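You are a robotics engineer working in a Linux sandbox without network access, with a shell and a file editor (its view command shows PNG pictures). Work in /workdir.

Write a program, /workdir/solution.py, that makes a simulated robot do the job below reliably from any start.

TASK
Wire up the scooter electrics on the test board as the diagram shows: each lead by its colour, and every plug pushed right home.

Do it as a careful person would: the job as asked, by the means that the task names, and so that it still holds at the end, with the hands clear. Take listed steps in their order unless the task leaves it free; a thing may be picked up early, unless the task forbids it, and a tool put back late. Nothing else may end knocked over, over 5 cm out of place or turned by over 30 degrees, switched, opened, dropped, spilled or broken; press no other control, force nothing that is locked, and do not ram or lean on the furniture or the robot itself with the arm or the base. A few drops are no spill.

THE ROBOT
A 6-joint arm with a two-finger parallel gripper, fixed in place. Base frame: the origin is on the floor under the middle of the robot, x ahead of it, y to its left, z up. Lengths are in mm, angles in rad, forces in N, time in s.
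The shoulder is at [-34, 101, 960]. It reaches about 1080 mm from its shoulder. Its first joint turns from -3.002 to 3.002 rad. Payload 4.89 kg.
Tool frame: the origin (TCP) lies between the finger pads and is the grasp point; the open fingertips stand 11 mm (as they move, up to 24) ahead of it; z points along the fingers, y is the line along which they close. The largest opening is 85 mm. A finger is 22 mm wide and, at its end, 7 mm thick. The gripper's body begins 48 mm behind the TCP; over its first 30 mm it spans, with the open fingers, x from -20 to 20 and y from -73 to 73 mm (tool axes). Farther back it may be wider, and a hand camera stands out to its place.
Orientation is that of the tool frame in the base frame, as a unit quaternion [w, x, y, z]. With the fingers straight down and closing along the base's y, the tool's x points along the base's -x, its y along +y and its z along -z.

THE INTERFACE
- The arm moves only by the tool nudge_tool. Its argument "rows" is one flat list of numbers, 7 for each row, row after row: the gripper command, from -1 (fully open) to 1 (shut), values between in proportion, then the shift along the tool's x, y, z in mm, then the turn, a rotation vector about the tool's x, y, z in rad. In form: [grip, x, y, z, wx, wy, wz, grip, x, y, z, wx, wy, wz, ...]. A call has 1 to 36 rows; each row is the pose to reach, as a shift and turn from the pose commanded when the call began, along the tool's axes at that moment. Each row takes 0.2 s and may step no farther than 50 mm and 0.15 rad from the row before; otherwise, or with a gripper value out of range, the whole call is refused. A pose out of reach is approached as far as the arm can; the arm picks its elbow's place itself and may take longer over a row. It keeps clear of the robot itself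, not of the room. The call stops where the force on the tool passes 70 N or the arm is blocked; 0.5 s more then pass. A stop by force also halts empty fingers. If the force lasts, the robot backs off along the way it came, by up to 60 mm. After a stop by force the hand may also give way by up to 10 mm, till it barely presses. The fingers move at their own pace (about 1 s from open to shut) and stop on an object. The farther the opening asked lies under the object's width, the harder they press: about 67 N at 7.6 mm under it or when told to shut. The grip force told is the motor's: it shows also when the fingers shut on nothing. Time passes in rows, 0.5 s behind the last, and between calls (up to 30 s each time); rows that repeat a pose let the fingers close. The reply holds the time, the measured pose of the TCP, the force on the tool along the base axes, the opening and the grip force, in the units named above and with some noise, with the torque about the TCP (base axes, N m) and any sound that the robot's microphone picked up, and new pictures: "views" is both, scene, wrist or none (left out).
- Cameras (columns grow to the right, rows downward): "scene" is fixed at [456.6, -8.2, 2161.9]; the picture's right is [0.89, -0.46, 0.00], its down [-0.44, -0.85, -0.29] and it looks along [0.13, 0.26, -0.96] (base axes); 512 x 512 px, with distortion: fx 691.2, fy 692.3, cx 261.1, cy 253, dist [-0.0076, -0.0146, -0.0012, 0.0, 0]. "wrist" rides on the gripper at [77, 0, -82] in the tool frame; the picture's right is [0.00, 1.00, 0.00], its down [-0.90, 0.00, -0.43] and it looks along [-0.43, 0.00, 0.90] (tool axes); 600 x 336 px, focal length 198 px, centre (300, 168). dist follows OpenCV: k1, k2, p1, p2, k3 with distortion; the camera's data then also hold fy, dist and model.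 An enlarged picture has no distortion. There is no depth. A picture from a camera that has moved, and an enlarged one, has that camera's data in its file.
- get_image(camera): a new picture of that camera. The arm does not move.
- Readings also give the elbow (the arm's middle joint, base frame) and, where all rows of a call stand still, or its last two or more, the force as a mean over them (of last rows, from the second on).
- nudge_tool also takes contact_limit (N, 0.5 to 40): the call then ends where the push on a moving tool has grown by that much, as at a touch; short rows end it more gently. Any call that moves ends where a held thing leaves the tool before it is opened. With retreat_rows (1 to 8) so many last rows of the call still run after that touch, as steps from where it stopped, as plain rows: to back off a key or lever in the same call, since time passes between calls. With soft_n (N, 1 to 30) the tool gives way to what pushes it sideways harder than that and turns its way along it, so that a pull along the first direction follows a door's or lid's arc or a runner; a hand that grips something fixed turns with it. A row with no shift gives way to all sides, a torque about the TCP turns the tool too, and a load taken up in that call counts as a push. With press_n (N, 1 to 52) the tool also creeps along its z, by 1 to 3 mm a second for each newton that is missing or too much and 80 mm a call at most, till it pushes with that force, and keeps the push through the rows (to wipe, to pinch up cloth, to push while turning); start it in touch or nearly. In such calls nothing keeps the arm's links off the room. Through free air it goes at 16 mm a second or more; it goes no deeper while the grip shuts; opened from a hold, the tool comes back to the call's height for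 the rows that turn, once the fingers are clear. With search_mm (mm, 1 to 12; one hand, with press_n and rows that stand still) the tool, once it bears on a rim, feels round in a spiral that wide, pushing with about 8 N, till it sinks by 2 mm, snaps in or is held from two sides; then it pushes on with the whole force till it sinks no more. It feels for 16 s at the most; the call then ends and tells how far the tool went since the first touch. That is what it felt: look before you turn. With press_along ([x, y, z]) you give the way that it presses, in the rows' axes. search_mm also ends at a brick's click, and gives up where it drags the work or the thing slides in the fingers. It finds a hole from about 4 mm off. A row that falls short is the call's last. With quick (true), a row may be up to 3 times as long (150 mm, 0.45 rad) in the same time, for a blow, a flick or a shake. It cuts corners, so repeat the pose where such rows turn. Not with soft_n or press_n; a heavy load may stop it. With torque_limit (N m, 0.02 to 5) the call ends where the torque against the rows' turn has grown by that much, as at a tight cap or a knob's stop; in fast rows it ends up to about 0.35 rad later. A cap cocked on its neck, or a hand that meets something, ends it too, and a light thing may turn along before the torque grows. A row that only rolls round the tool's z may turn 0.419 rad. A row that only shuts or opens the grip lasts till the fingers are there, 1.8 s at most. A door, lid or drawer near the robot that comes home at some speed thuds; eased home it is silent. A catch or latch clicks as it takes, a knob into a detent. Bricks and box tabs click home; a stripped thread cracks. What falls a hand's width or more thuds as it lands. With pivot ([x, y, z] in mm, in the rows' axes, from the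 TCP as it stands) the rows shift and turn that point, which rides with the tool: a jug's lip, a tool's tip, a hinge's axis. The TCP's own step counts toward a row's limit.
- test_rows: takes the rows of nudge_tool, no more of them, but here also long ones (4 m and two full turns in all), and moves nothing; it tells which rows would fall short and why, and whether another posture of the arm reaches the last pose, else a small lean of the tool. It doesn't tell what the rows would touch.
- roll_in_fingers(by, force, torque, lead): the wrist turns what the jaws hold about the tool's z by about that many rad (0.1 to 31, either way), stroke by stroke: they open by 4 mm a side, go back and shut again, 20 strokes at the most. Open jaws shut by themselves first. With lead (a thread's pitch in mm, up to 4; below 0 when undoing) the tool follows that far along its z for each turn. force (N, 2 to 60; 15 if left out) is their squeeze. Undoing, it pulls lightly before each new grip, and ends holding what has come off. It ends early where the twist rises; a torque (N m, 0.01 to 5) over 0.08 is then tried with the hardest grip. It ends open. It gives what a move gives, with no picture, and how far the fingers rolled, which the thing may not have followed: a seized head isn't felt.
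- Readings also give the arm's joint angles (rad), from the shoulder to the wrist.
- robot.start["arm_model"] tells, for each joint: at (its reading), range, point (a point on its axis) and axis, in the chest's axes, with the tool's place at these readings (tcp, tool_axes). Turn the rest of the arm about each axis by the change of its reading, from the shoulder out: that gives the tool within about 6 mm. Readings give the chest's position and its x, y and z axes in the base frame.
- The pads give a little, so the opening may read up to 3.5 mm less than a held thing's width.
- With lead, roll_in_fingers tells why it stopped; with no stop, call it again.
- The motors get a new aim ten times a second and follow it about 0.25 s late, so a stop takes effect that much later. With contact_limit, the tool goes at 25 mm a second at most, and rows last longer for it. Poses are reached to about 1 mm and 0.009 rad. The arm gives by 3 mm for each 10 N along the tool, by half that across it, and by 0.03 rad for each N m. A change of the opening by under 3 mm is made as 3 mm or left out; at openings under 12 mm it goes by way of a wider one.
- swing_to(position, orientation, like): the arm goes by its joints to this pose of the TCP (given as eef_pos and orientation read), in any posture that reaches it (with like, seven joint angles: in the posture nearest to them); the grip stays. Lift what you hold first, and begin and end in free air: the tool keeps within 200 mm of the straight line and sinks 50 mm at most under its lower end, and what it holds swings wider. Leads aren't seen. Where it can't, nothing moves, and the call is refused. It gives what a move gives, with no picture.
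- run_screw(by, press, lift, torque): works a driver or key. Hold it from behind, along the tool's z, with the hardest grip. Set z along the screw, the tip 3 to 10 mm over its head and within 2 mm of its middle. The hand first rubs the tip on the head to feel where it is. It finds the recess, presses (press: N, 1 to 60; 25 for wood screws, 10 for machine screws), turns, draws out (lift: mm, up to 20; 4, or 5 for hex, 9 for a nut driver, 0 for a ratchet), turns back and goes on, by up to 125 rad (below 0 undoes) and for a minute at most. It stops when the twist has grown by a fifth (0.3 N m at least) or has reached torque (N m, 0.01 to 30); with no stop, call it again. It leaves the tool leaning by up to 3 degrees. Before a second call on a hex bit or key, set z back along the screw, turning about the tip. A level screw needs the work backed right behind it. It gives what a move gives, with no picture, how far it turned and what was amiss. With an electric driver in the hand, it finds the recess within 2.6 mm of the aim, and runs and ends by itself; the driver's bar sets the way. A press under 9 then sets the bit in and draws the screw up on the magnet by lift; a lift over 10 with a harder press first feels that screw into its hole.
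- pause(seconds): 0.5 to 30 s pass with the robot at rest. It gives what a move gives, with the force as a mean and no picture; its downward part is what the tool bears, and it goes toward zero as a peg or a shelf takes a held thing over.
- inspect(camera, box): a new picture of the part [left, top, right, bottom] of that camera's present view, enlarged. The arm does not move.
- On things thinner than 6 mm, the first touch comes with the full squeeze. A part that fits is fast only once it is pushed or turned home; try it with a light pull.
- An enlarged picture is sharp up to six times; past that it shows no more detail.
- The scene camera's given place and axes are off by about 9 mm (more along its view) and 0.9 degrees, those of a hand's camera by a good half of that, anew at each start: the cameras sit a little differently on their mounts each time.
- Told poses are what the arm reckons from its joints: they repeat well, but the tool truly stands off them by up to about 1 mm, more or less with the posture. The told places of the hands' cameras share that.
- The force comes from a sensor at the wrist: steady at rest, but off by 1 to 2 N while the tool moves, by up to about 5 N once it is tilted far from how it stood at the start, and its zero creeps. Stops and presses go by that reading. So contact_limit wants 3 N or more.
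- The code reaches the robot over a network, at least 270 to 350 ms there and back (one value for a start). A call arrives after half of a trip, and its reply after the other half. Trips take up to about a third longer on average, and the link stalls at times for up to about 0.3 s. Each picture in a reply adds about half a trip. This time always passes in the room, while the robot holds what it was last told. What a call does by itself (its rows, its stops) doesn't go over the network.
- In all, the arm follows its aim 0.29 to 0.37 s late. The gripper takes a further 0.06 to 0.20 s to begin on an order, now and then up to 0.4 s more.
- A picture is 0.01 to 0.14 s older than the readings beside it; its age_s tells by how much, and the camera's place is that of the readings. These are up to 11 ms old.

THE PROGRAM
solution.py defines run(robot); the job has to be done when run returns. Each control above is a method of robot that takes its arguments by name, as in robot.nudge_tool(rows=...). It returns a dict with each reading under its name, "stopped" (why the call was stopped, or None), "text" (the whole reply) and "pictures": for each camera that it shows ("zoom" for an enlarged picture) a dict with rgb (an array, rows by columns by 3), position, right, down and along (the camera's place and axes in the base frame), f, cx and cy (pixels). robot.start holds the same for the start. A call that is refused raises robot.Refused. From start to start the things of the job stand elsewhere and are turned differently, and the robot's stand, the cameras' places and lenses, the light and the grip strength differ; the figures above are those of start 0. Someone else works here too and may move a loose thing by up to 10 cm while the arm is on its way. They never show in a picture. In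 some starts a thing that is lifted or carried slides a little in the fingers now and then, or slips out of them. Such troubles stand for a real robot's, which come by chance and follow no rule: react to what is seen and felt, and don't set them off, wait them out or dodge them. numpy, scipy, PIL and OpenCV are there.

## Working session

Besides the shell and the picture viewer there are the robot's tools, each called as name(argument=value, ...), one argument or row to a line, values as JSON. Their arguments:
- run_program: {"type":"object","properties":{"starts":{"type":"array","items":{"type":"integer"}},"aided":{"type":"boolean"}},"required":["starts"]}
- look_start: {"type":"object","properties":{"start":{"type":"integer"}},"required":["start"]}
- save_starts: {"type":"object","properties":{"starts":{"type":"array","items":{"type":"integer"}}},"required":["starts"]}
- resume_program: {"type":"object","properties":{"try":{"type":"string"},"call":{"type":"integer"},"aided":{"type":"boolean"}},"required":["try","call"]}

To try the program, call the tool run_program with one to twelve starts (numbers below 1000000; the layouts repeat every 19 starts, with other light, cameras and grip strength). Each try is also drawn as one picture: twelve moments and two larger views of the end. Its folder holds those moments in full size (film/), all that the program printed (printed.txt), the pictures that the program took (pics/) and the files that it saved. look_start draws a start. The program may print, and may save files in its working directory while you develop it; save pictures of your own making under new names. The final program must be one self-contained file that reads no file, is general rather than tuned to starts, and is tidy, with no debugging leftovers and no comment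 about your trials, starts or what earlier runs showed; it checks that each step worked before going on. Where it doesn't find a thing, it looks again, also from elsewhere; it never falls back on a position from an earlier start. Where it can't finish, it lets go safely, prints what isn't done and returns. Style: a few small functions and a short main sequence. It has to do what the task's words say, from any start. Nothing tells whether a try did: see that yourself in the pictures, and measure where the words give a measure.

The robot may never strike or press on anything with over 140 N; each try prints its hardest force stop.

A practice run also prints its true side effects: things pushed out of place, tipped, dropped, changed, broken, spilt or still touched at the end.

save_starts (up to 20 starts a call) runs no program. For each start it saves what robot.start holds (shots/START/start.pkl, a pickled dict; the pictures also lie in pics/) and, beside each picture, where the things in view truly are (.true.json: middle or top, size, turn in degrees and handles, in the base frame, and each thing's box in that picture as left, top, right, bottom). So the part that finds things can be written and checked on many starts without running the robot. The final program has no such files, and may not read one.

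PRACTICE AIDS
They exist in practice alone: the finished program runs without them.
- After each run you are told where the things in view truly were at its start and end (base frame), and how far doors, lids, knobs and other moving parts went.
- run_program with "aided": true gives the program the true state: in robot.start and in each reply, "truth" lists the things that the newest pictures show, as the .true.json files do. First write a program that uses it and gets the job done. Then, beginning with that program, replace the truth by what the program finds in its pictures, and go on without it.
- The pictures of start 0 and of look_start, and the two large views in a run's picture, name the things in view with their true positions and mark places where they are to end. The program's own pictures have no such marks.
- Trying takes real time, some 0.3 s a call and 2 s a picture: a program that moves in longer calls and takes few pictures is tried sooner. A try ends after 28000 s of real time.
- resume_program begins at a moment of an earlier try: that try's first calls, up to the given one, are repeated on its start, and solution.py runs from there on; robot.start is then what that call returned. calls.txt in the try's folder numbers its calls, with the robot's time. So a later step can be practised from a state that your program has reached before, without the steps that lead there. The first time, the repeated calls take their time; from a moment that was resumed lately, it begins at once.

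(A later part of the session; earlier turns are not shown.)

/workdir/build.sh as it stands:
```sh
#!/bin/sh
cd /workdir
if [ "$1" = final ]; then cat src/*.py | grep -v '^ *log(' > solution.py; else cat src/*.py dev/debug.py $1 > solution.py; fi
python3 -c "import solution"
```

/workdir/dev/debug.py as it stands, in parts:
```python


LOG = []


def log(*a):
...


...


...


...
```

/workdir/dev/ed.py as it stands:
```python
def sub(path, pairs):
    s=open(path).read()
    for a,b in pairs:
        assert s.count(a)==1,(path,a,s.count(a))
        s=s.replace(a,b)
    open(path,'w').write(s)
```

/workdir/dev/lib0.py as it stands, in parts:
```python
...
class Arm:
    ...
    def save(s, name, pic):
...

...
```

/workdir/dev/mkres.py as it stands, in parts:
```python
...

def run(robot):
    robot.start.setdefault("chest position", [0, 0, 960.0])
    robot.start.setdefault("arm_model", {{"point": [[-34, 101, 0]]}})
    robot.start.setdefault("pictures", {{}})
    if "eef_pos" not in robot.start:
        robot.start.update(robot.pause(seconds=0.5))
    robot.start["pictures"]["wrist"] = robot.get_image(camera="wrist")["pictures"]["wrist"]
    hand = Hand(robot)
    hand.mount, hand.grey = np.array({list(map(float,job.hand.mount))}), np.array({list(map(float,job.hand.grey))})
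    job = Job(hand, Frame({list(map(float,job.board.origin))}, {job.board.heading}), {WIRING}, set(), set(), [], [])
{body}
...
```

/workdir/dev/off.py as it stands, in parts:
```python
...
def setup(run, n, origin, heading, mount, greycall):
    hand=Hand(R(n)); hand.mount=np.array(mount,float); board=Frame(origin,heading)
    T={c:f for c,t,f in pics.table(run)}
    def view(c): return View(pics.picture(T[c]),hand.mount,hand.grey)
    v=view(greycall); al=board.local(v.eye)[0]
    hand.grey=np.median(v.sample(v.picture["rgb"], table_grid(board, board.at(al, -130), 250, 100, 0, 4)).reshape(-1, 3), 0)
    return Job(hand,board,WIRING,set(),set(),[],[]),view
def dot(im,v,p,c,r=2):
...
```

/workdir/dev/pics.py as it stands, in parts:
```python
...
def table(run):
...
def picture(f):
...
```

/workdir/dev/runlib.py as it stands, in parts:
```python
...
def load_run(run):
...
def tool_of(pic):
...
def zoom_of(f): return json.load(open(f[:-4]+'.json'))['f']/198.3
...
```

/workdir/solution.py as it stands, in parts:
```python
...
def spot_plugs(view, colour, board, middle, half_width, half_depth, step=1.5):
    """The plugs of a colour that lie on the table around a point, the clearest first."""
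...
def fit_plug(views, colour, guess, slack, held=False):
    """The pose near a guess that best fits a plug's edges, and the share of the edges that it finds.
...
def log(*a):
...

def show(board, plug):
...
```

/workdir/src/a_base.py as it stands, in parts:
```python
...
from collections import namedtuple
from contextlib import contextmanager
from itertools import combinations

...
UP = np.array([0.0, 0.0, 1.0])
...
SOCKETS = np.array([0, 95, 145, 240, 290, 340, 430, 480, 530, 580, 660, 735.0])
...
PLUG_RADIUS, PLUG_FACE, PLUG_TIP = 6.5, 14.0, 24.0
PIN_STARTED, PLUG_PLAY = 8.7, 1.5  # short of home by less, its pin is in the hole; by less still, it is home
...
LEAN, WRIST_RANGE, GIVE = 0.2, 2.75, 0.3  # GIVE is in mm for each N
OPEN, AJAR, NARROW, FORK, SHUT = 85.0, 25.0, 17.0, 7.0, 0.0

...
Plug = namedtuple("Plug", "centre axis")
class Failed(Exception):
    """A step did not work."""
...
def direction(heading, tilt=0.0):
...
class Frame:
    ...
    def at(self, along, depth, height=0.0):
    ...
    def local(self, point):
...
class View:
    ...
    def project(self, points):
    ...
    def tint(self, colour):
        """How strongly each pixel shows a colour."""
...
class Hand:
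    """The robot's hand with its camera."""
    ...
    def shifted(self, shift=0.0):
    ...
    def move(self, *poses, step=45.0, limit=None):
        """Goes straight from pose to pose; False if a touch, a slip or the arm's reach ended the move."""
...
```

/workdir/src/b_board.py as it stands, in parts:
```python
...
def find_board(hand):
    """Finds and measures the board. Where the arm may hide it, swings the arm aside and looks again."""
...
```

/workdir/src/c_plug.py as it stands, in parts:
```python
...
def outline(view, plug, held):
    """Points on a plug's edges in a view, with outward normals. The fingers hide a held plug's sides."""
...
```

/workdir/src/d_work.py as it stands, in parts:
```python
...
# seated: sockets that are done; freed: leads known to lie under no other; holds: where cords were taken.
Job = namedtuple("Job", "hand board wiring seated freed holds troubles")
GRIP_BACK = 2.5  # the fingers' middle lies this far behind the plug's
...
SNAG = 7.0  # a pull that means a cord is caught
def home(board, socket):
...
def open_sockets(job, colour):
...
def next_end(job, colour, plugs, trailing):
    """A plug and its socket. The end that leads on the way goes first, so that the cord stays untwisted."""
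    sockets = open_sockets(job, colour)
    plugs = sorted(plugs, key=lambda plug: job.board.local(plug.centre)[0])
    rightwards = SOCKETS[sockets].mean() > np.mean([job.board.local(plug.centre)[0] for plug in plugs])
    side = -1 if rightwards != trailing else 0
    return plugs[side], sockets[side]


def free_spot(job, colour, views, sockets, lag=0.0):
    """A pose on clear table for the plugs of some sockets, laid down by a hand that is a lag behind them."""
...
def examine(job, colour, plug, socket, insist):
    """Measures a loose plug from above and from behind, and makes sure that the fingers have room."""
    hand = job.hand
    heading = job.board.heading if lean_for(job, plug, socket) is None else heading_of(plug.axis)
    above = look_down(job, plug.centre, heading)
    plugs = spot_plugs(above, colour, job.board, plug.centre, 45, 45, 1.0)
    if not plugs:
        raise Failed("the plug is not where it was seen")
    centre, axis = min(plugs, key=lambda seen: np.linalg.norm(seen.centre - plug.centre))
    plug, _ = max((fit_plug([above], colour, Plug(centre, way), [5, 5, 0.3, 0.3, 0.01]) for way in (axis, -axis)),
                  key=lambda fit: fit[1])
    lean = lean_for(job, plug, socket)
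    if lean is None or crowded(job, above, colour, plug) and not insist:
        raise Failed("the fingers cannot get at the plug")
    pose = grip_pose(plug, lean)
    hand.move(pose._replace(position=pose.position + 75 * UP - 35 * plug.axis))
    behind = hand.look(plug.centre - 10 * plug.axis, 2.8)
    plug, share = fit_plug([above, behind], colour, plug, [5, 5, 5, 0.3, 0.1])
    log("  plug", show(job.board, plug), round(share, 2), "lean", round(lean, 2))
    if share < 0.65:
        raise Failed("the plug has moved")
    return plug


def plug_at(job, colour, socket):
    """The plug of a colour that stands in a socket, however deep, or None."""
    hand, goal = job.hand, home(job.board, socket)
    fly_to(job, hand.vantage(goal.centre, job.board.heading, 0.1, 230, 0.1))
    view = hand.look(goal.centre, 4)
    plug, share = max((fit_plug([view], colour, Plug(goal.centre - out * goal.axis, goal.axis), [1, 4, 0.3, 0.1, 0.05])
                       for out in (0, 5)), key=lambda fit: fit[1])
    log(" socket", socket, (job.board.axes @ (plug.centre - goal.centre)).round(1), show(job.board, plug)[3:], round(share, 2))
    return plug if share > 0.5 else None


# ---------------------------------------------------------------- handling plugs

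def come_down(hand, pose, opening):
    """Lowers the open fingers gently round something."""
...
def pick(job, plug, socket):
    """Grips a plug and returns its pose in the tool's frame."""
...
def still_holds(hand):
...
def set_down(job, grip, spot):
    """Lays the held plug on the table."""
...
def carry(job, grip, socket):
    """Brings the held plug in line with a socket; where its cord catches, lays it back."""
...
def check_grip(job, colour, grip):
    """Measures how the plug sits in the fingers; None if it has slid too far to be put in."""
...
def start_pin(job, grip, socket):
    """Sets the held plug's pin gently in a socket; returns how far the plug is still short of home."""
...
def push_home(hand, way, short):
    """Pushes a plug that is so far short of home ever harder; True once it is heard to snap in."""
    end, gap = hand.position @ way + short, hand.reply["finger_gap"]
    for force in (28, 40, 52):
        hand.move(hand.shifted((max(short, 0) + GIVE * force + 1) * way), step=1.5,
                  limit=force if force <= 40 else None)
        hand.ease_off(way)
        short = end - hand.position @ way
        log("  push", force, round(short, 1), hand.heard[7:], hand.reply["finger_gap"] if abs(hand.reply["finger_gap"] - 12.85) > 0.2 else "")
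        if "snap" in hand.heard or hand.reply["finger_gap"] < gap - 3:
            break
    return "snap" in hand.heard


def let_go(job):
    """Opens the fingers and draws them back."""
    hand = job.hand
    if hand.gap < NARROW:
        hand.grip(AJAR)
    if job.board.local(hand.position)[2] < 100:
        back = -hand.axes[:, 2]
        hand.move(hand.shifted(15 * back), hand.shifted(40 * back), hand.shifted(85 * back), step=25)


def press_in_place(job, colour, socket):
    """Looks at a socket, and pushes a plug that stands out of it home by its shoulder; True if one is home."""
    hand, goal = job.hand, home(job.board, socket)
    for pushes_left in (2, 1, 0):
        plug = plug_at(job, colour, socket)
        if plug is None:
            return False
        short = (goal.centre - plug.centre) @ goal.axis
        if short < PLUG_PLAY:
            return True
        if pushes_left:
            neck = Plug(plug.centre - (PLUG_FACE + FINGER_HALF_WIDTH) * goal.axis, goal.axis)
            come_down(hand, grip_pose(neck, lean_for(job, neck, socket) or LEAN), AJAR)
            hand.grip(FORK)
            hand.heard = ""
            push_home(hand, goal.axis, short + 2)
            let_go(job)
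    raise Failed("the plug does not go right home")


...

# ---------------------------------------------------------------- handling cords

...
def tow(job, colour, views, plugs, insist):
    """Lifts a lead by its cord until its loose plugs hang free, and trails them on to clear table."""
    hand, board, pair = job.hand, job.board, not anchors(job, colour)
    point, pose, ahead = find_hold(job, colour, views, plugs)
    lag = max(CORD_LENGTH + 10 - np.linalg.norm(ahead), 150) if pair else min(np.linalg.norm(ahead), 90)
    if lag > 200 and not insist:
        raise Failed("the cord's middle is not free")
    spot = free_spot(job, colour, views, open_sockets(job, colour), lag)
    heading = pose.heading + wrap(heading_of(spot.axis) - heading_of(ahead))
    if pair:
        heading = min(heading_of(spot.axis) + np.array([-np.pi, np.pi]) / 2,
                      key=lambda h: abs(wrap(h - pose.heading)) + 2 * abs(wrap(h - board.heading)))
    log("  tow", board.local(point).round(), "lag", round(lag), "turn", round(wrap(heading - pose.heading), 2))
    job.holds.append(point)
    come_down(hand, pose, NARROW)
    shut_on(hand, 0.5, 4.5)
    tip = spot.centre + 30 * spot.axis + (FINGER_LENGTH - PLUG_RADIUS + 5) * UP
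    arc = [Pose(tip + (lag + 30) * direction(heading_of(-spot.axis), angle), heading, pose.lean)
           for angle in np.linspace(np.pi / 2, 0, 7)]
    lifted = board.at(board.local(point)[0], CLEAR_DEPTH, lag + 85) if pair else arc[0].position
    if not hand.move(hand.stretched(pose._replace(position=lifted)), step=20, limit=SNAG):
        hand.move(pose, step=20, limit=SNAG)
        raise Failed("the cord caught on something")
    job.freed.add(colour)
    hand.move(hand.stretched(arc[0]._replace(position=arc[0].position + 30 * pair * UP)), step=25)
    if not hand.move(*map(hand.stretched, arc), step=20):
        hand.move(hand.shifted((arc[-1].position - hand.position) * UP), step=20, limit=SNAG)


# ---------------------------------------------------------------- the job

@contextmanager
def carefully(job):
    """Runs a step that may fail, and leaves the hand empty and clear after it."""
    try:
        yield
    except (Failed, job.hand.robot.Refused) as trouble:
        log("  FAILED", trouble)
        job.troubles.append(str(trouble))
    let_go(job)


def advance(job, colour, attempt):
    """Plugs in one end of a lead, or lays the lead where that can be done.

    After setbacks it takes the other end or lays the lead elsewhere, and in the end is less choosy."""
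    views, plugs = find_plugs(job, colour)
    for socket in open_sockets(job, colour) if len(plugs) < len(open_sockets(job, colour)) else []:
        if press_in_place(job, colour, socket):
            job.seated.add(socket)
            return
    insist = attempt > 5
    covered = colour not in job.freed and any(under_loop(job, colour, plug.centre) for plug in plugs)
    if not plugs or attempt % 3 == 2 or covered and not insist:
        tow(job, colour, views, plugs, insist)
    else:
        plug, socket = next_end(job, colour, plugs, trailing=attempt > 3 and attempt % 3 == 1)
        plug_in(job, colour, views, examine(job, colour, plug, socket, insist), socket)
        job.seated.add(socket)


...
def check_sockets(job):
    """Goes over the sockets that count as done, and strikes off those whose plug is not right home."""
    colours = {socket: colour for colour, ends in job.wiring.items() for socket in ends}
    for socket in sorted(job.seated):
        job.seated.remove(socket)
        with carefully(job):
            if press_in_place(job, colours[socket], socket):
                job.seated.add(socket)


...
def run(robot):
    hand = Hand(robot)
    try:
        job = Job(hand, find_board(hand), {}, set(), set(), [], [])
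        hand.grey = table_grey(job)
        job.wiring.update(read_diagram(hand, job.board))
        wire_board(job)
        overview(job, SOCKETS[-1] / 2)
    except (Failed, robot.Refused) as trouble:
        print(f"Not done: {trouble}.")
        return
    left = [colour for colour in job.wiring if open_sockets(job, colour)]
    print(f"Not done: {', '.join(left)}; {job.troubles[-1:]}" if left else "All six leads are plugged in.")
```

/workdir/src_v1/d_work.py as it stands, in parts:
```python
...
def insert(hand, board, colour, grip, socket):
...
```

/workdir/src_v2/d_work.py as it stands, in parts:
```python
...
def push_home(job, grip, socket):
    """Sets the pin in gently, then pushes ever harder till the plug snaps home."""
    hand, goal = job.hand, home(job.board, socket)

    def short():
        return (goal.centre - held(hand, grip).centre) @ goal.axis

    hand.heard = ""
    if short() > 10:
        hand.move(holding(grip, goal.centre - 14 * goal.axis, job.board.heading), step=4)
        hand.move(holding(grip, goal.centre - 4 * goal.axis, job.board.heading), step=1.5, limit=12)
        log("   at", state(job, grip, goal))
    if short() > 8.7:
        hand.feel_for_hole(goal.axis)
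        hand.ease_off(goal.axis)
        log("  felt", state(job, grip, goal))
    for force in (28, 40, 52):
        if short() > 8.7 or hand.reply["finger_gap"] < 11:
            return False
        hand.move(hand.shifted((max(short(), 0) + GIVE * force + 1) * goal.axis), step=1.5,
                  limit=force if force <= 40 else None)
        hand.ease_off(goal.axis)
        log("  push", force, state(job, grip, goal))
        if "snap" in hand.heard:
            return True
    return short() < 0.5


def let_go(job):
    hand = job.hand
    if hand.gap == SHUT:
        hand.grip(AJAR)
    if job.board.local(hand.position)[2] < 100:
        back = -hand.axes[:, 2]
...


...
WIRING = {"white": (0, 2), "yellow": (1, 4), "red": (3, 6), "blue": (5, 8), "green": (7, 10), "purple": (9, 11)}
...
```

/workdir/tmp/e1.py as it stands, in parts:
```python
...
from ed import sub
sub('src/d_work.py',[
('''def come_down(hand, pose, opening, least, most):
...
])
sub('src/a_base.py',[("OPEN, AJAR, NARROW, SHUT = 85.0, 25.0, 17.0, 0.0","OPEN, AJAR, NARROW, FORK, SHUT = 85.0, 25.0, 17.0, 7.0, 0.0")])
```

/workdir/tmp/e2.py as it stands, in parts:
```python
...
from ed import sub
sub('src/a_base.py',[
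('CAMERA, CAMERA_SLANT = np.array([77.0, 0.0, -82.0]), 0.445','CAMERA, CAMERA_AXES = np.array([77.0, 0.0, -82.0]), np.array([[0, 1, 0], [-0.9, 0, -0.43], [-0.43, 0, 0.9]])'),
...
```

View /workdir/tmp/m.png

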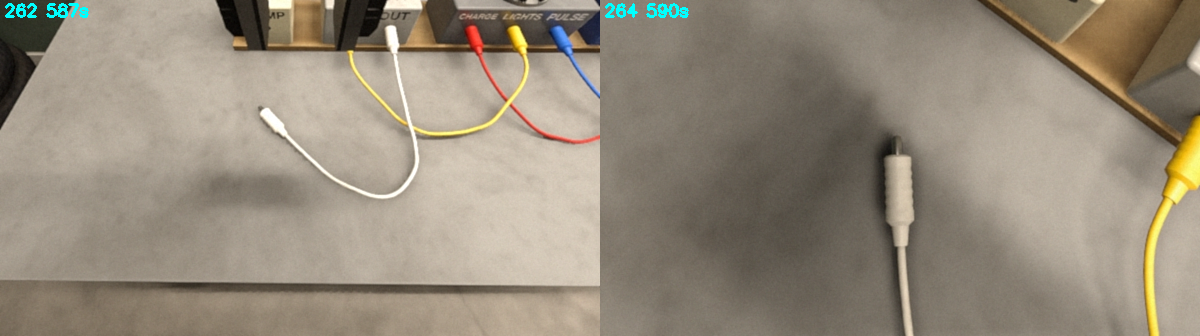

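```bash
cd /workdir; cat > tmp/e3.py <<'E'
import sys; sys.path.insert(0,'dev')
from ed import sub
s=open('src/d_work.py').read()
a=s.index('def press_in_place'); b=s.index('# ---------------------------------------------------------------- handling cords')
s=s[:a]+'''def lay_back(job, colour, views, grip, socket):
    """Draws the held plug straight back from a socket and lays it on clear table."""
    job.hand.move(job.hand.shifted(-30 * direction(job.board.heading)), step=3)
    still_holds(job.hand)
    set_down(job, grip, free_spot(job, colour, views, [socket]))


def plug_in(job, colour, views, plug, socket):
    """Takes a loose plug and pushes it home in a socket."""
    first_grip = pick(job, plug, socket)
    carry(job, first_grip, socket)
    job.freed.add(colour)
    grip = check_grip(job, colour, first_grip)
    short = np.inf if grip is None else start_pin(job, grip, socket)
    if short > PIN_STARTED:
        lay_back(job, colour, views, first_grip, socket)
        raise Failed("the pin did not go in")
    if not push_home(job.hand, direction(job.board.heading), short):
        raise Failed("the plug did not snap in")
    job.seated.add(socket)


'''+s[b:]
open('src/d_work.py','w').write(s)
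sub('src/d_work.py',[
('''    plugs = spot_plugs(above, colour, job.board, plug.centre, 45, 45, 1.0)
    if not plugs:
        raise Failed("the plug is not where it was seen")
''','''    plugs = spot_plugs(above, colour, job.board, plug.centre, 45, 45, 1.0) or [plug]
'''),
('raise Failed("the plug has moved")','raise Failed("the plug is not where it was seen")'),
('''    return plug if share > 0.5 else None
''','''    return plug if share > 0.5 else None


def is_home(job, plug):
    return plug is not None and job.board.local(plug.centre)[1] > -PLUG_FACE - PLUG_PLAY
'''),
('''    end, gap = hand.position @ way + short, hand.reply["finger_gap"]
''','''    end = hand.position @ way + short
'''),
('''        if "snap" in hand.heard or hand.reply["finger_gap"] < gap - 3:
            break
    return "snap" in hand.heard
''','''        if "snap" in hand.heard:
            return True
        still_holds(hand)
    return False
'''),
('''    if hand.gap < NARROW:
        hand.grip(AJAR)
''','''    if hand.gap == SHUT:
        hand.grip(AJAR)
'''),
('''hand.shifted(85 * back), step=25)
''','''hand.shifted(85 * back), step=25)
    hand.gap = AJAR
'''),
('''        hand.move(hand.shifted((arc[-1].position - hand.position) * UP), step=20, limit=SNAG)
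''','''        hand.move(hand.shifted((arc[-1].position - hand.position) * UP), step=20, limit=SNAG)
    hand.grip(OPEN if pair else AJAR)  # a loop may spring up and lodge on a finger that stays near
'''),
('''        if press_in_place(job, colour, socket):
            job.seated.add(socket)
            return
''','''        plug = plug_at(job, colour, socket)
        if is_home(job, plug):
            return job.seated.add(socket)
        if plug is not None:
            return lay_back(job, colour, views, pick(job, plug, socket), socket)
'''),
('''socket, insist), socket)
        job.seated.add(socket)
''','''socket, insist), socket)
'''),
('''        job.seated.remove(socket)
        with carefully(job):
            if press_in_place(job, colours[socket], socket):
                job.seated.add(socket)
''','''        if not is_home(job, plug_at(job, colours[socket], socket)):
            job.seated.remove(socket)
'''),
('''    plug, share = max((fit_plug([view], colour, Plug(goal.centre - out * goal.axis, goal.axis), [1, 4, 0.3, 0.1, 0.05])
                       for out in (0, 5)), key=lambda fit: fit[1])
''','''    drooping = Plug(goal.centre - 5 * goal.axis - 2.5 * UP, direction(job.board.heading, 0.13))
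    plug, share = max((fit_plug([view], colour, guess, [1, 4, 0.3, 0.1, 0.05]) for guess in (goal, drooping)),
                      key=lambda fit: fit[1])
'''),
])
sub('src/a_base.py',[("OPEN, AJAR, NARROW, FORK, SHUT = 85.0, 25.0, 17.0, 7.0, 0.0","OPEN, AJAR, NARROW, SHUT = 85.0, 25.0, 17.0, 0.0")])
E
python3 tmp/e3.py; ./build.sh; cat > dev/t21.py <<'E'
import sys; sys.path.insert(0,'dev')
from runlib import *
import solution
job,view,T,txt=load_run('runs/015_start32')
v=view(264); b=job.board
g=Plug(b.at(7,-102,6.5),direction(b.heading+np.radians(40)))
for way in (g.axis,-g.axis):
    p,s=fit_plug([v],'white',Plug(g.centre,way),[5,5,0.3,0.3,0.01]); print(show(b,p),s)
# socket fits on all final checks + the standing plugs
for run in sorted(glob.glob('runs/015_*')):
    job,view,T,txt=load_run(run); b=job.board; out=[]
    for c,t,f in T:
        if abs(zoom_of(f)-4.0)<0.1:
            v=view(c); p,R=tool_of(v.picture); s=np.abs(SOCKETS-b.local(p)[0]).argmin(); col=next(k for k,e in WIRING.items() if s in e)
            goal=home(b,s); dr=Plug(goal.centre-5*goal.axis-2.5*UP,direction(b.heading,0.13))
            fits=[fit_plug([v],col,g,[1,4,0.3,0.1,0.05]) for g in (goal,dr)]
            k=int(fits[1][1]>fits[0][1]); d=[round(float(b.local(q.centre)[1]+14),1) for q,_ in fits]
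            if k or d[0]<-1 or fits[0][1]<0.7: out.append(f'{s}:{d} {fits[0][1]:.2f} {fits[1][1]:.2f} t{np.degrees(np.arcsin(fits[k][0].axis[2])):.0f}')
    print(run[-7:],len(out),out[:3]+out[-2:])
E
python3 dev/t21.py
```

```text
[   7.9 -104.6    6.5   42.4   -0.2] 1.0
[   8.3 -105.     6.5 -137.5    0.1] 0.6176470588235294
start11 2 ['10:[-0.7, -0.2] 0.74 0.91 t6', '10:[-0.7, -0.2] 0.79 0.94 t6', '10:[-0.7, -0.2] 0.74 0.91 t6', '10:[-0.7, -0.2] 0.79 0.94 t6']
start17 1 ['10:[-0.1, 0.9] 0.74 0.82 t9', '10:[-0.1, 0.9] 0.74 0.82 t9']
start18 1 ['10:[-0.1, 1.0] 0.76 0.88 t8', '10:[-0.1, 1.0] 0.76 0.88 t8']
start20 1 ['10:[-0.1, 1.0] 0.68 0.82 t9', '10:[-0.1, 1.0] 0.68 0.82 t9']
start21 0 []
start23 1 ['10:[-0.3, -2.8] 0.68 0.32 t-5', '10:[-0.3, -2.8] 0.68 0.32 t-5']
start25 1 ['10:[-0.5, 0.3] 0.76 0.88 t7', '10:[-0.5, 0.3] 0.76 0.88 t7']
start28 53 ['7:[-4.3, -3.9] 0.79 0.94 t5', '7:[-2.4, -4.3] 0.53 0.85 t5', '7:[-2.7, -4.3] 0.56 0.88 t6', '7:[0.9, -4.4] 0.38 0.88 t5', '7:[1.8, -4.4] 0.35 0.97 t6']
start32 0 []
start38 0 []
_start4 1 ['10:[0.0, 1.0] 0.65 0.56 t-5', '10:[0.0, 1.0] 0.65 0.56 t-5']
_start5 45 ['8:[-2.6, -2.1] 1.00 1.00 t3', '8:[-2.5, -2.1] 1.00 1.00 t3', '8:[-2.9, -2.5] 1.00 1.00 t3', '8:[2.8, -4.0] 0.59 1.00 t5', '10:[0.1, -1.9] 0.62 0.29 t3']
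```

```bash
cd /workdir; python3 dev/mkres.py runs/015_start28 'job.seated.update([3, 6, 5, 8, 1, 4])
log(wire_one_end(job, "green"))
log(wire_one_end(job, "green"))
check_sockets(job)
log(job.seated)'; ./build.sh tmp/res.py
```

```text
(no output)
```

resume_program(
  try="015_start28",
  call=150,
)

```text
start 28: the program ran to its end; ended at 452 s after 70 calls; force stops 0; side effects: none; picture: runs/023_start28/film.png
truly, at the start (base frame, mm): yellow lead middle [359.0, 606.0, 743.0]; yellow plug middle [399.0, 696.0, 746.0], turned -45.0 degrees; yellow plug middle [450.0, 645.0, 746.0], turned -45.0 degrees; red lead middle [510.0, 311.0, 741.0]; red plug middle [510.0, 410.0, 746.0], turned -22.0 degrees; red plug middle [577.0, 384.0, 747.0], turned -22.0 degrees; white lead middle [593.0, 367.0, 743.0]; white plug middle [604.0, 465.0, 746.0], turned -28.0 degrees; white plug middle [668.0, 431.0, 746.0], turned -28.0 degrees; purple lead middle [671.0, 306.0, 743.0]; purple plug middle [734.0, 382.0, 746.0], turned -61.0 degrees; purple plug middle [769.0, 319.0, 746.0], turned -61.0 degrees; blue lead middle [762.0, 169.0, 743.0]; blue plug middle [804.0, 255.0, 746.0], turned -44.0 degrees; blue plug middle [856.0, 204.0, 746.0], turned -44.0 degrees; green lead middle [741.0, 76.0, 741.0]
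truly, at the end (base frame, mm): yellow lead middle [555.0, 501.0, 767.0]; yellow plug middle [539.0, 624.0, 782.0], turned -45.0 degrees; yellow plug middle [677.0, 486.0, 782.0], turned -45.0 degrees; red lead middle [655.0, 400.0, 762.0]; red plug middle [641.0, 521.0, 781.0], turned -46.0 degrees; red plug middle [776.0, 388.0, 781.0], turned -46.0 degrees; white lead middle [610.0, 370.0, 743.0]; white plug middle [607.0, 471.0, 747.0], turned -21.0 degrees; white plug middle [674.0, 442.0, 747.0], turned -17.0 degrees; purple lead middle [671.0, 306.0, 743.0]; purple plug middle [734.0, 382.0, 746.0], turned -61.0 degrees; purple plug middle [769.0, 319.0, 747.0], turned -61.0 degrees; blue lead middle [724.0, 331.0, 764.0]; blue plug middle [712.0, 451.0, 781.0], turned -44.0 degrees; blue plug middle [847.0, 316.0, 781.0], turned -44.0 degrees; green lead middle [819.0, 233.0, 766.0]
```

```bash
cd /workdir; r=$(ls -d runs/* | tail -1); grep -v "stop " $r/log.txt | cut -c1-110
```

```text
green [7, 10] [([ 676., -178.,  -90.])] t 335.4
 socket 7 [ 0.1 -4.1 -2.5] [-0.5  5. ] 0.79
  down [-0.1 -0.1 -0.2]
  spot [ 520.  -120.     6.5    0.     0. ] 0.1
green [7, 10] [([ 519., -116.,    0.]), ([ 669., -174.,  -50.])] t 363.8
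  crowding [0. 0. 0.]
  plug [ 518.5 -119.4    6.4   -1.5   -3.5] 1.0 lean 0.2
  down [0.  0.2 0.5]
  in hand [ 0.5 -0.3  0.1] [-0.  -1.9] 0.92
   at [ 0.3 -6.6 -0.6] [ -2. -10.  -1.]  12.7
  push 28 -0.7 snap 
True
green [10] [([ 666., -169.,  -80.])] t 397.6
  crowding [0. 0. 0.]
  plug [ 661.9 -171.     6.3  -84.2   -5.5] 0.9 lean 0.2
  down [0.1 0.4 0.4]
  in hand [-0.1  0.2 -0.4] [-0.2 -2.2] 0.96
   at [ 0.3 -5.9 -0.1] [-1. -6. -0.]  12.7
  push 28 -0.2 snap 
True
 socket 1 [-0.1  0.2 -0.1] [0.  1.4] 1.0
 socket 3 [ 0.1 -0.5 -0.1] [-0.   1.3] 1.0
 socket 4 [-0.   0.3 -0.1] [-0.4  1.2] 1.0
 socket 5 [ 0.1 -0.3 -0.1] [0.5 1.1] 1.0
 socket 6 [-0.2  0.4 -0.1] [-0.9  0.2] 1.0
 socket 7 [ 0.2  0.7 -0.1] [-0.   0.9] 0.94
 socket 8 [ 0.1 -0.3 -0.1] [-0.   1.8] 1.0
 socket 10 [ 0.3  1.3 -2.6] [-1.8 11.1] 0.74
{1, 3, 4, 5, 6, 7, 8, 10}
```

```bash
cd /workdir; cat > dev/t22.py <<'E'
import sys; sys.path.insert(0,'dev')
from runlib import *
ims=[]
for run in ('runs/015_start4','runs/015_start23','runs/015_start5'):
    job,view,T,txt=load_run(run); b=job.board
    for c,t,f in T[::-1]:
        if abs(zoom_of(f)-4.0)<0.1:
            v=view(c); p,R=tool_of(v.picture); s=np.abs(SOCKETS-b.local(p)[0]).argmin()
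            if s==10:
                goal=home(b,s); im=v.picture['rgb'].copy(); tn=np.repeat((np.clip(v.tint('green'),0,1)*255).astype(np.uint8)[...,None],3,2)
                cx,cy=v.project(goal.centre).astype(int); pts=outline(v,goal,False)[0]
                for I in (im,tn):
                    J=cv2.resize(I,None,fx=2,fy=2,interpolation=cv2.INTER_CUBIC)
                    for q in v.project(pts): cv2.circle(J,(int(2*q[0]+1),int(2*q[1]+1)),1,(255,0,0),-1)
                    ims.append(J[2*cy-220:2*cy+160,2*cx-100:2*cx+100][::-1,::-1])
                break
Image.fromarray(np.hstack(ims)).save('tmp/m.png')
E
python3 dev/t22.py
```

```text
(no output)
```

View /workdir/tmp/m.png

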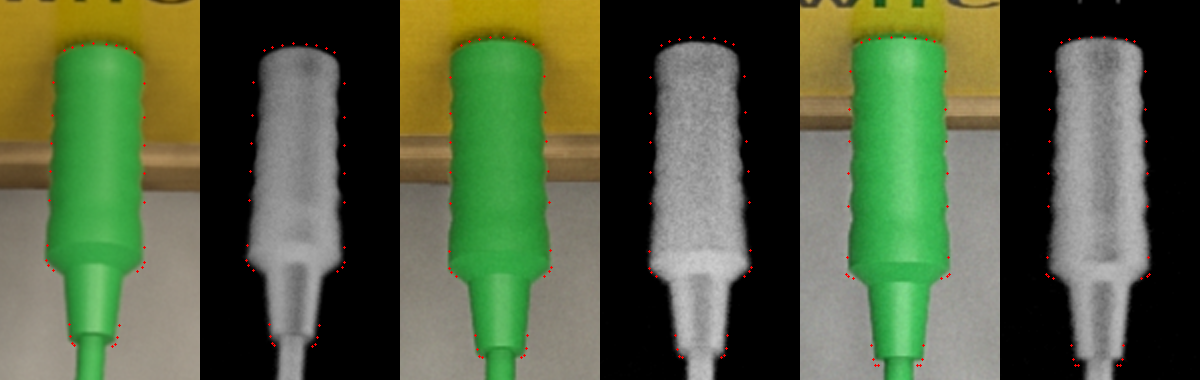

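```bash
cd /workdir; cat > tmp/e4.py <<'E'
import sys; sys.path.insert(0,'dev')
from ed import sub
sub('src/d_work.py',[
('''def plug_in(job, colour, views, plug, socket):''','''def settle(job, colour, views, socket):
    """Counts a socket as done if its plug is home, and takes out a plug that is not; False if it is empty."""
    plug = plug_at(job, colour, socket)
    if is_home(job, plug):
        job.seated.add(socket)
    elif plug is not None:
        lay_back(job, colour, views, pick(job, plug, socket), socket)
    return plug is not None


def plug_in(job, colour, views, plug, socket):'''),
('''    if not push_home(job.hand, direction(job.board.heading), short):
        raise Failed("the plug did not snap in")
    job.seated.add(socket)
''','''    if not push_home(job.hand, direction(job.board.heading), short):
        let_go(job)
        settle(job, colour, views, socket)
        raise Failed("the plug was not heard to snap in")
    job.seated.add(socket)
'''),
('''    for socket in open_sockets(job, colour) if len(plugs) < len(open_sockets(job, colour)) else []:
        plug = plug_at(job, colour, socket)
        if is_home(job, plug):
            return job.seated.add(socket)
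        if plug is not None:
            return lay_back(job, colour, views, pick(job, plug, socket), socket)
''','''    sockets = open_sockets(job, colour)
    if len(plugs) < len(sockets) and any(settle(job, colour, views, socket) for socket in sockets):
        return
'''),
('return plug if share > 0.5 else None','return plug if share > 0.45 else None'),
('''@contextmanager
def carefully(job):
    """Runs a step that may fail, and leaves the hand empty and clear after it."""
    try:
        yield
    except (Failed, job.hand.robot.Refused) as trouble:
        log("  FAILED", trouble)
        job.troubles.append(str(trouble))
    let_go(job)


''',''),
('''        with carefully(job):
            advance(job, colour, attempt)
''','''        try:
            advance(job, colour, attempt)
        except (Failed, job.hand.robot.Refused) as trouble:
            log("  FAILED", trouble)
            print(f"Setback with the {colour} lead: {trouble}.")
        let_go(job)
'''),
('"hand board wiring seated freed holds troubles"','"hand board wiring seated freed holds"'),
('set(), set(), [], [])','set(), set(), [])'),
('''    print(f"Not done: {', '.join(left)}; {job.troubles[-1:]}" if left else "All six leads are plugged in.")''',
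 '''    print(f"Not done: these leads are not right home: {', '.join(left)}." if left else "All leads are plugged in.")'''),
])
sub('src/a_base.py',[("from contextlib import contextmanager\n","")])
sub('dev/off.py',[("set(),set(),[],[])","set(),set(),[])")])
sub('dev/mkres.py',[("set(), set(), [], [])","set(), set(), [])")])
E
python3 tmp/e4.py; ./build.sh final; cat src/b_board.py; python3 -m pyflakes solution.py 2>&1 | head; awk 'length>120' solution.py
```

```text
# ---------------------------------------------------------------- the board

def spot_board(picture):
    """The board's rough frame from the ignition box, the switch and the stator's windings."""
    view = View(picture, grey=np.median(picture["rgb"].reshape(-1, 3), 0))
    top = BENCH_HEIGHT + KNOB_HEIGHT
    middle = view.eye + view.axes[:, 2] * (top - view.eye[2]) / view.axes[2, 2]
    grid = Frame(middle, 0.0).grid(900, 900, 2.5)
    hue, saturation, value = cv2.split(cv2.cvtColor(view.sample(view.rgb(), grid), cv2.COLOR_RGB2HSV))

    def patch(middle_hue, least_saturation, size, where=True):
        mask = (np.abs((hue - middle_hue + 180) % 360 - 180) < 12) & (saturation > least_saturation)
        mask &= (value > 0.35) & where
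        density = cv2.GaussianBlur(mask.astype(np.float32), (0, 0), size / 6)
        peak = grid[np.unravel_index(density.argmax(), density.shape)]
        near = mask & (np.linalg.norm(grid - peak, axis=-1) < size)
        if near.sum() < 12:
            raise Failed("the board is not in view")
        return grid[near].mean(0)

    def around(point, radius):
        return np.linalg.norm(grid - point, axis=-1) < radius

    ignition = patch(226, 0.38, 130)
    box = patch(55, 0.5, 45, around(ignition, 220))
    switch = patch(0, 0.45, 20, around(box, 35))
    stator = patch(20, 0.5, 45, around(2.4 * ignition - 1.4 * box, 110))
    if abs(np.linalg.norm(switch - stator) - (SWITCH - STATOR)) > 25:
        raise Failed("the board is partly hidden")
    x, y, _ = switch - stator
    heading = np.arctan2(x, -y)
    centre = Frame((stator + switch) / 2, heading)
    return Frame(centre.at(-(STATOR + SWITCH) / 2, -KNOB_DEPTH, -KNOB_HEIGHT), heading)


def spot_sockets(view, board, along, half_width, half_height, step=0.25):
    """Middles of the dark discs with a bright rim on the units' faces, around a place on the row."""
    grid = board.at(*np.broadcast_arrays(along + np.arange(-half_width, half_width, step), 0.0,
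                                         SOCKET_HEIGHT + np.arange(-half_height, half_height, step)[:, None]))
    image = np.log(cv2.GaussianBlur(view.picture["rgb"].mean(2, dtype=np.float32), (0, 0), 0.5) + 15)
    face = view.sample(image, grid, outside=np.log(15))
    inner = cv2.dilate(cv2.blur(face, (5, 5)), cv2.getStructuringElement(cv2.MORPH_ELLIPSE, (11, 11)))
    angles = np.linspace(0, 2 * np.pi, 16, endpoint=False)
    ring = np.column_stack([np.sin(angles), np.cos(angles)])
    rim = np.min([np.max([np.roll(face, np.round(radius / step * way).astype(int), (0, 1))
                          for radius in (3.2, 3.5, 3.8, 4.1)], 0) for way in ring], 0)
    score = cv2.blur(rim - inner, (3, 3))
    normals = ring @ board.axes[[2, 0]]
    found = []
    for centre in grid[(score > 0.1) & (score == ndimage.maximum_filter(score, 25))]:
        for _ in range(3):
            offsets, _ = find_edges(view, -image, centre + SOCKET_RADIUS * normals, normals, 1.0)
            centre = centre + 2 * offsets @ normals / len(normals)
        if offsets.std() < 0.25 and abs(offsets.mean()) < 0.6:
            found.append(centre)
    return np.reshape(found, (-1, 3))


def fit_board(sightings, board, mount):
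    """The board's frame and the camera's mount that best explain (picture, socket, pixel) sightings."""
    def errors(x):
        frame = Frame(x[:3], x[3])
        misses = [View(picture, x[4:]).project(frame.at(SOCKETS[socket], 0, SOCKET_HEIGHT)) - pixel
                  for picture, socket, pixel in sightings]
        return np.concatenate([*misses, x[4:] / [10, 10, 20, 0.02, 0.02, 0.02]])

    fit = least_squares(errors, [*board.origin, board.heading, *mount], loss="soft_l1", x_scale="jac")
    misses = np.linalg.norm(fit.fun[:-6].reshape(-1, 2), axis=1)
    return Frame(fit.x[:3], fit.x[3]), fit.x[4:], misses


def name_sockets(spots, board, most_shift):
    """Numbers the (view, point) spots that lie as the sockets do, up to one common shift."""
    places = board.local(np.reshape([point for _, point in spots], (-1, 3)))
    shifts = places[:, None] - np.column_stack([SOCKETS, 0 * SOCKETS, 0 * SOCKETS + SOCKET_HEIGHT])
    guesses = [np.zeros(3), *shifts[np.linalg.norm(shifts, axis=-1) < most_shift]]
    agree = max((np.linalg.norm(shifts - guess, axis=-1) < 9 for guess in guesses), key=np.sum)
    return [(spots[k][0].picture, socket, spots[k][0].project(spots[k][1]))
            for k, socket in np.argwhere(agree)]


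def survey(hand, board):
    """Measures the board and the camera's mount from the sockets, seen from afar and then from near."""
    def look(along, turn, lean, distance):
        target = board.at(along, 0, SOCKET_HEIGHT)
        hand.move(hand.vantage(target, board.heading + turn, lean, distance, 0.55))
        return hand.look(target, 2.2).picture, along

    def refit(shots, half_height, most_shift):
        views = [(View(picture, hand.mount), along) for picture, along in shots]
        spots = [(view, point) for view, along in views
                 for point in spot_sockets(view, board, along, 170, half_height)]
        sightings = name_sockets(spots, board, most_shift)
        frame, hand.mount, misses = fit_board(sightings, board, hand.mount)
        log("survey", len(spots), len(sightings), frame.origin.round(1), round(frame.heading, 4), hand.mount.round(4), misses.max().round(1))
        if (misses < 2).sum() < 2 * len(shots):
            raise Failed("too few sockets are in view")
        return frame

    shots = [look(along, 0, 0.55, 235) for along in (120, 390, 630)]
    board = refit(shots, 35, 70)
    board = refit(shots, 12, 0)
    shots += [look(*pose, 200) for pose in ((670, -0.4, 0.3), (520, 0.6, 0.55), (400, -0.6, 0.15),
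                                            (240, 0.6, 0.15), (130, -0.6, 0.55), (60, 0, LEAN))]
    board = refit(shots, 16, 0)
    return refit(shots, 8, 0)


def find_board(hand):
    """Finds and measures the board. Where the arm may hide it, swings the arm aside and looks again."""
    picture = hand.robot.start["pictures"]["scene"]
    first_heading = heading_of(hand.position - hand.shoulder)
    for swing in (0.6, -0.6, 0.0):
        try:
            return survey(hand, spot_board(picture))
        except Failed as trouble:
            print("Looking again:", trouble)
        rise = max(hand.shoulder[2] + 120 - hand.position[2], 0)
        headings = np.linspace(heading_of(hand.position - hand.shoulder), first_heading + swing, 5)
        hand.move(hand.shifted(rise * UP), *[Pose(hand.shoulder + 460 * direction(h, 0.26), h, 0) for h in headings])
        picture = hand.robot.get_image(camera="scene")["pictures"]["scene"]
    return survey(hand, spot_board(picture))


# ---------------------------------------------------------------- the diagram

def spot_wiring(view, board, step=1.25):
    """The two sockets of each colour, from the wires that leave a row of twelve black terminals, or None."""
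    along, height = np.meshgrid(np.arange(-150, 1000, step), np.arange(450, -50, -step))
    grid = board.at(along, DIAGRAM_DEPTH, height)
    value = view.sample(view.picture["rgb"].max(2).astype(np.float32), grid) + 1
    paper = cv2.morphologyEx(value, cv2.MORPH_CLOSE, np.ones((17, 17)))
    dark = cv2.GaussianBlur(1 - value / paper, (0, 0), 1.8)
    dots = np.argwhere((dark > 0.4) & (dark == ndimage.maximum_filter(dark, 13)))
    dots = dots[np.argsort(dots[:, 1])]
    tints = [cv2.dilate(cv2.blur(view.sample(view.tint(colour), grid), (3, 5)), np.ones((1, 5))) for colour in HUES]
    wires = np.roll(np.argmax([*tints, np.full_like(value, 0.1)], 0), -10, axis=0)[tuple(dots.T)]
    rows = [np.abs((dots - a) @ (unit(b - a)[::-1] * [1, -1])) < 2.5 for a, b in combinations(dots, 2)]
    rows = [row for row in rows if np.array_equal(np.bincount(wires[row]), [2] * len(COLOURS))]
    if not rows:
        return None
    order = wires[max(rows, key=lambda row: dark[tuple(dots[row].T)].sum())]
    return {colour: tuple(np.flatnonzero(order == k).tolist()) for k, colour in enumerate(COLOURS)}


def read_diagram(hand, board):
    """Reads the diagram that stands behind the board, from other places if need be."""
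    for along, distance in ((420, 520), (420, 450), (260, 520), (580, 520), (420, 600)):
        target = board.at(along, DIAGRAM_DEPTH, 170)
        hand.move(hand.vantage(target, board.heading, 0.7, distance, 0.25))
        wiring = spot_wiring(hand.look(target, 1.8), board)
        if wiring:
            return wiring
    raise Failed("the diagram could not be read")
python3.13: No module named pyflakes
```

```bash
cd /workdir; cat > tmp/retry.py <<'E'


_spot, _n = spot_board, [0]


def spot_board(picture):
    _n[0] += 1
    try:
        b = _spot(picture)
        log("spot", _n[0], b.origin.round(), round(b.heading, 3))
    except Failed as e:
        log("spot", _n[0], e)
        raise
    if _n[0] < 4:
        raise Failed("forced")
    return b


def run(robot):
    hand = Hand(robot)
    find_board(hand)
E
./build.sh tmp/retry.py
```

```text
(no output)
```

run_program(
  starts=[7,14],
)

```text
start 7: the program ran to its end; ended at 45 s after 24 calls; force stops 0; side effects: none; picture: runs/024_start7/film.png
truly, at the start (base frame, mm): yellow lead middle [275.0, 519.0, 743.0]; yellow plug middle [304.0, 613.0, 746.0], turned -39.0 degrees; yellow plug middle [360.0, 568.0, 746.0], turned -39.0 degrees; red lead middle [307.0, 407.0, 743.0]; red plug middle [379.0, 474.0, 746.0], turned -69.0 degrees; red plug middle [405.0, 407.0, 746.0], turned -69.0 degrees; white lead middle [459.0, 327.0, 743.0]; white plug middle [496.0, 419.0, 746.0], turned -43.0 degrees; white plug middle [548.0, 370.0, 746.0], turned -43.0 degrees; purple lead middle [545.0, 226.0, 743.0]; purple plug middle [579.0, 319.0, 746.0], turned -41.0 degrees; purple plug middle [633.0, 271.0, 746.0], turned -41.0 degrees; blue lead middle [602.0, 107.0, 743.0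]; blue plug middle [624.0, 203.0, 746.0], turned -34.0 degrees; blue plug middle [683.0, 163.0, 746.0], turned -34.0 degrees; green lead middle [770.0, 46.0, 743.0]
truly, at the end (base frame, mm): yellow lead middle [275.0, 519.0, 743.0]; yellow plug middle [304.0, 613.0, 746.0], turned -39.0 degrees; yellow plug middle [360.0, 568.0, 746.0], turned -39.0 degrees; red lead middle [307.0, 407.0, 743.0]; red plug middle [379.0, 474.0, 746.0], turned -69.0 degrees; red plug middle [405.0, 407.0, 746.0], turned -69.0 degrees; white lead middle [459.0, 327.0, 743.0]; white plug middle [496.0, 419.0, 746.0], turned -43.0 degrees; white plug middle [548.0, 370.0, 746.0], turned -43.0 degrees; purple lead middle [545.0, 226.0, 743.0]; purple plug middle [579.0, 319.0, 746.0], turned -41.0 degrees; purple plug middle [633.0, 271.0, 746.0], turned -41.0 degrees; blue lead middle [602.0, 107.0, 743.0]; blue plug middle [624.0, 203.0, 746.0], turned -34.0 degrees; blue plug middle [683.0, 163.0, 746.0], turned -34.0 degrees; green lead middle [770.0, 46.0, 743.0]
Looking again: forced
Looking again: forced
Looking again: forced

start 14: the program ran to its end; ended at 40 s after 24 calls; force stops 0; side effects: none; picture: runs/024_start14/film.png
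truly, at the start (base frame, mm): yellow lead middle [325.0, 430.0, 743.0]; yellow plug middle [336.0, 528.0, 746.0], turned -27.0 degrees; yellow plug middle [399.0, 495.0, 746.0], turned -27.0 degrees; red lead middle [407.0, 316.0, 743.0]; red plug middle [422.0, 413.0, 746.0], turned -30.0 degrees; red plug middle [484.0, 377.0, 746.0], turned -30.0 degrees; white lead middle [499.0, 175.0, 743.0]; white plug middle [499.0, 274.0, 746.0], turned -21.0 degrees; white plug middle [566.0, 248.0, 746.0], turned -21.0 degrees; purple lead middle [577.0, 134.0, 743.0]; purple plug middle [639.0, 210.0, 746.0], turned -61.0 degrees; purple plug middle [674.0, 148.0, 746.0], turned -61.0 degrees; blue lead middle [695.0, 31.0, 743.0]; blue plug middle [712.0, 127.0, 746.0], turned -31.0 degrees; blue plug middle [774.0, 90.0, 746.0], turned -31.0 degrees; green lead middle [738.0, -94.0, 743.0]
truly, at the end (base frame, mm): yellow lead middle [325.0, 430.0, 743.0]; yellow plug middle [336.0, 528.0, 746.0], turned -27.0 degrees; yellow plug middle [399.0, 495.0, 746.0], turned -27.0 degrees; red lead middle [407.0, 316.0, 743.0]; red plug middle [422.0, 413.0, 746.0], turned -30.0 degrees; red plug middle [484.0, 377.0, 746.0], turned -30.0 degrees; white lead middle [499.0, 175.0, 743.0]; white plug middle [499.0, 274.0, 746.0], turned -21.0 degrees; white plug middle [566.0, 248.0, 746.0], turned -21.0 degrees; purple lead middle [577.0, 134.0, 743.0]; purple plug middle [639.0, 210.0, 746.0], turned -61.0 degrees; purple plug middle [674.0, 148.0, 746.0], turned -61.0 degrees; blue lead middle [695.0, 31.0, 743.0]; blue plug middle [712.0, 127.0, 746.0], turned -31.0 degrees; blue plug middle [774.0, 90.0, 746.0], turned -31.0 degrees; green lead middle [738.0, -94.0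, 743.0]
Looking again: forced
Looking again: forced
Looking again: forced
```

```bash
cd /workdir; for r in $(ls -d runs/* | tail -2); do cut -c1-130 $r/log.txt; done
```

```text
spot 1 [396. 577. 740.] 0.769
spot 2 [396. 577. 740.] 0.769
spot 3 [396. 576. 740.] 0.77
spot 4 [396. 577. 740.] 0.769
survey 16 13 [410.6 554.9 737.2] 0.7852 [-0.0319 -1.1589  1.8413 -0.0007  0.0096  0.005 ] 0.4
survey 13 13 [410.6 554.8 737.2] 0.7852 [-0.0477 -1.122   1.8186 -0.0006  0.0094  0.005 ] 0.4
survey 33 33 [411.2 558.3 739.2] 0.785 [2.1755 2.8809 2.9449 0.0025 0.0092 0.0051] 0.6
survey 33 33 [411.2 558.3 739.2] 0.785 [2.1783 2.8773 2.9457 0.0025 0.0092 0.0051] 0.6
spot 1 [357. 675. 740.] 0.784
spot 2 [356. 675. 740.] 0.784
spot 3 [357. 675. 740.] 0.784
spot 4 [357. 675. 740.] 0.784
survey 10 6 [376.9 672.9 738.5] 0.7867 [-0.0152  0.004   0.0166 -0.0001  0.0044  0.0137] 0.4
survey 13 13 [376.7 672.8 738.7] 0.7866 [-0.0743  0.0209 -0.1064 -0.0001  0.0048  0.0121] 0.6
survey 34 32 [375.8 667.2 739.9] 0.7863 [-3.0199 -0.7537 -4.7217  0.0028  0.0035  0.0125] 0.5
survey 34 34 [375.8 667.2 739.8] 0.7863 [-2.9971 -0.7877 -4.6989  0.0028  0.0033  0.0125] 0.6
```

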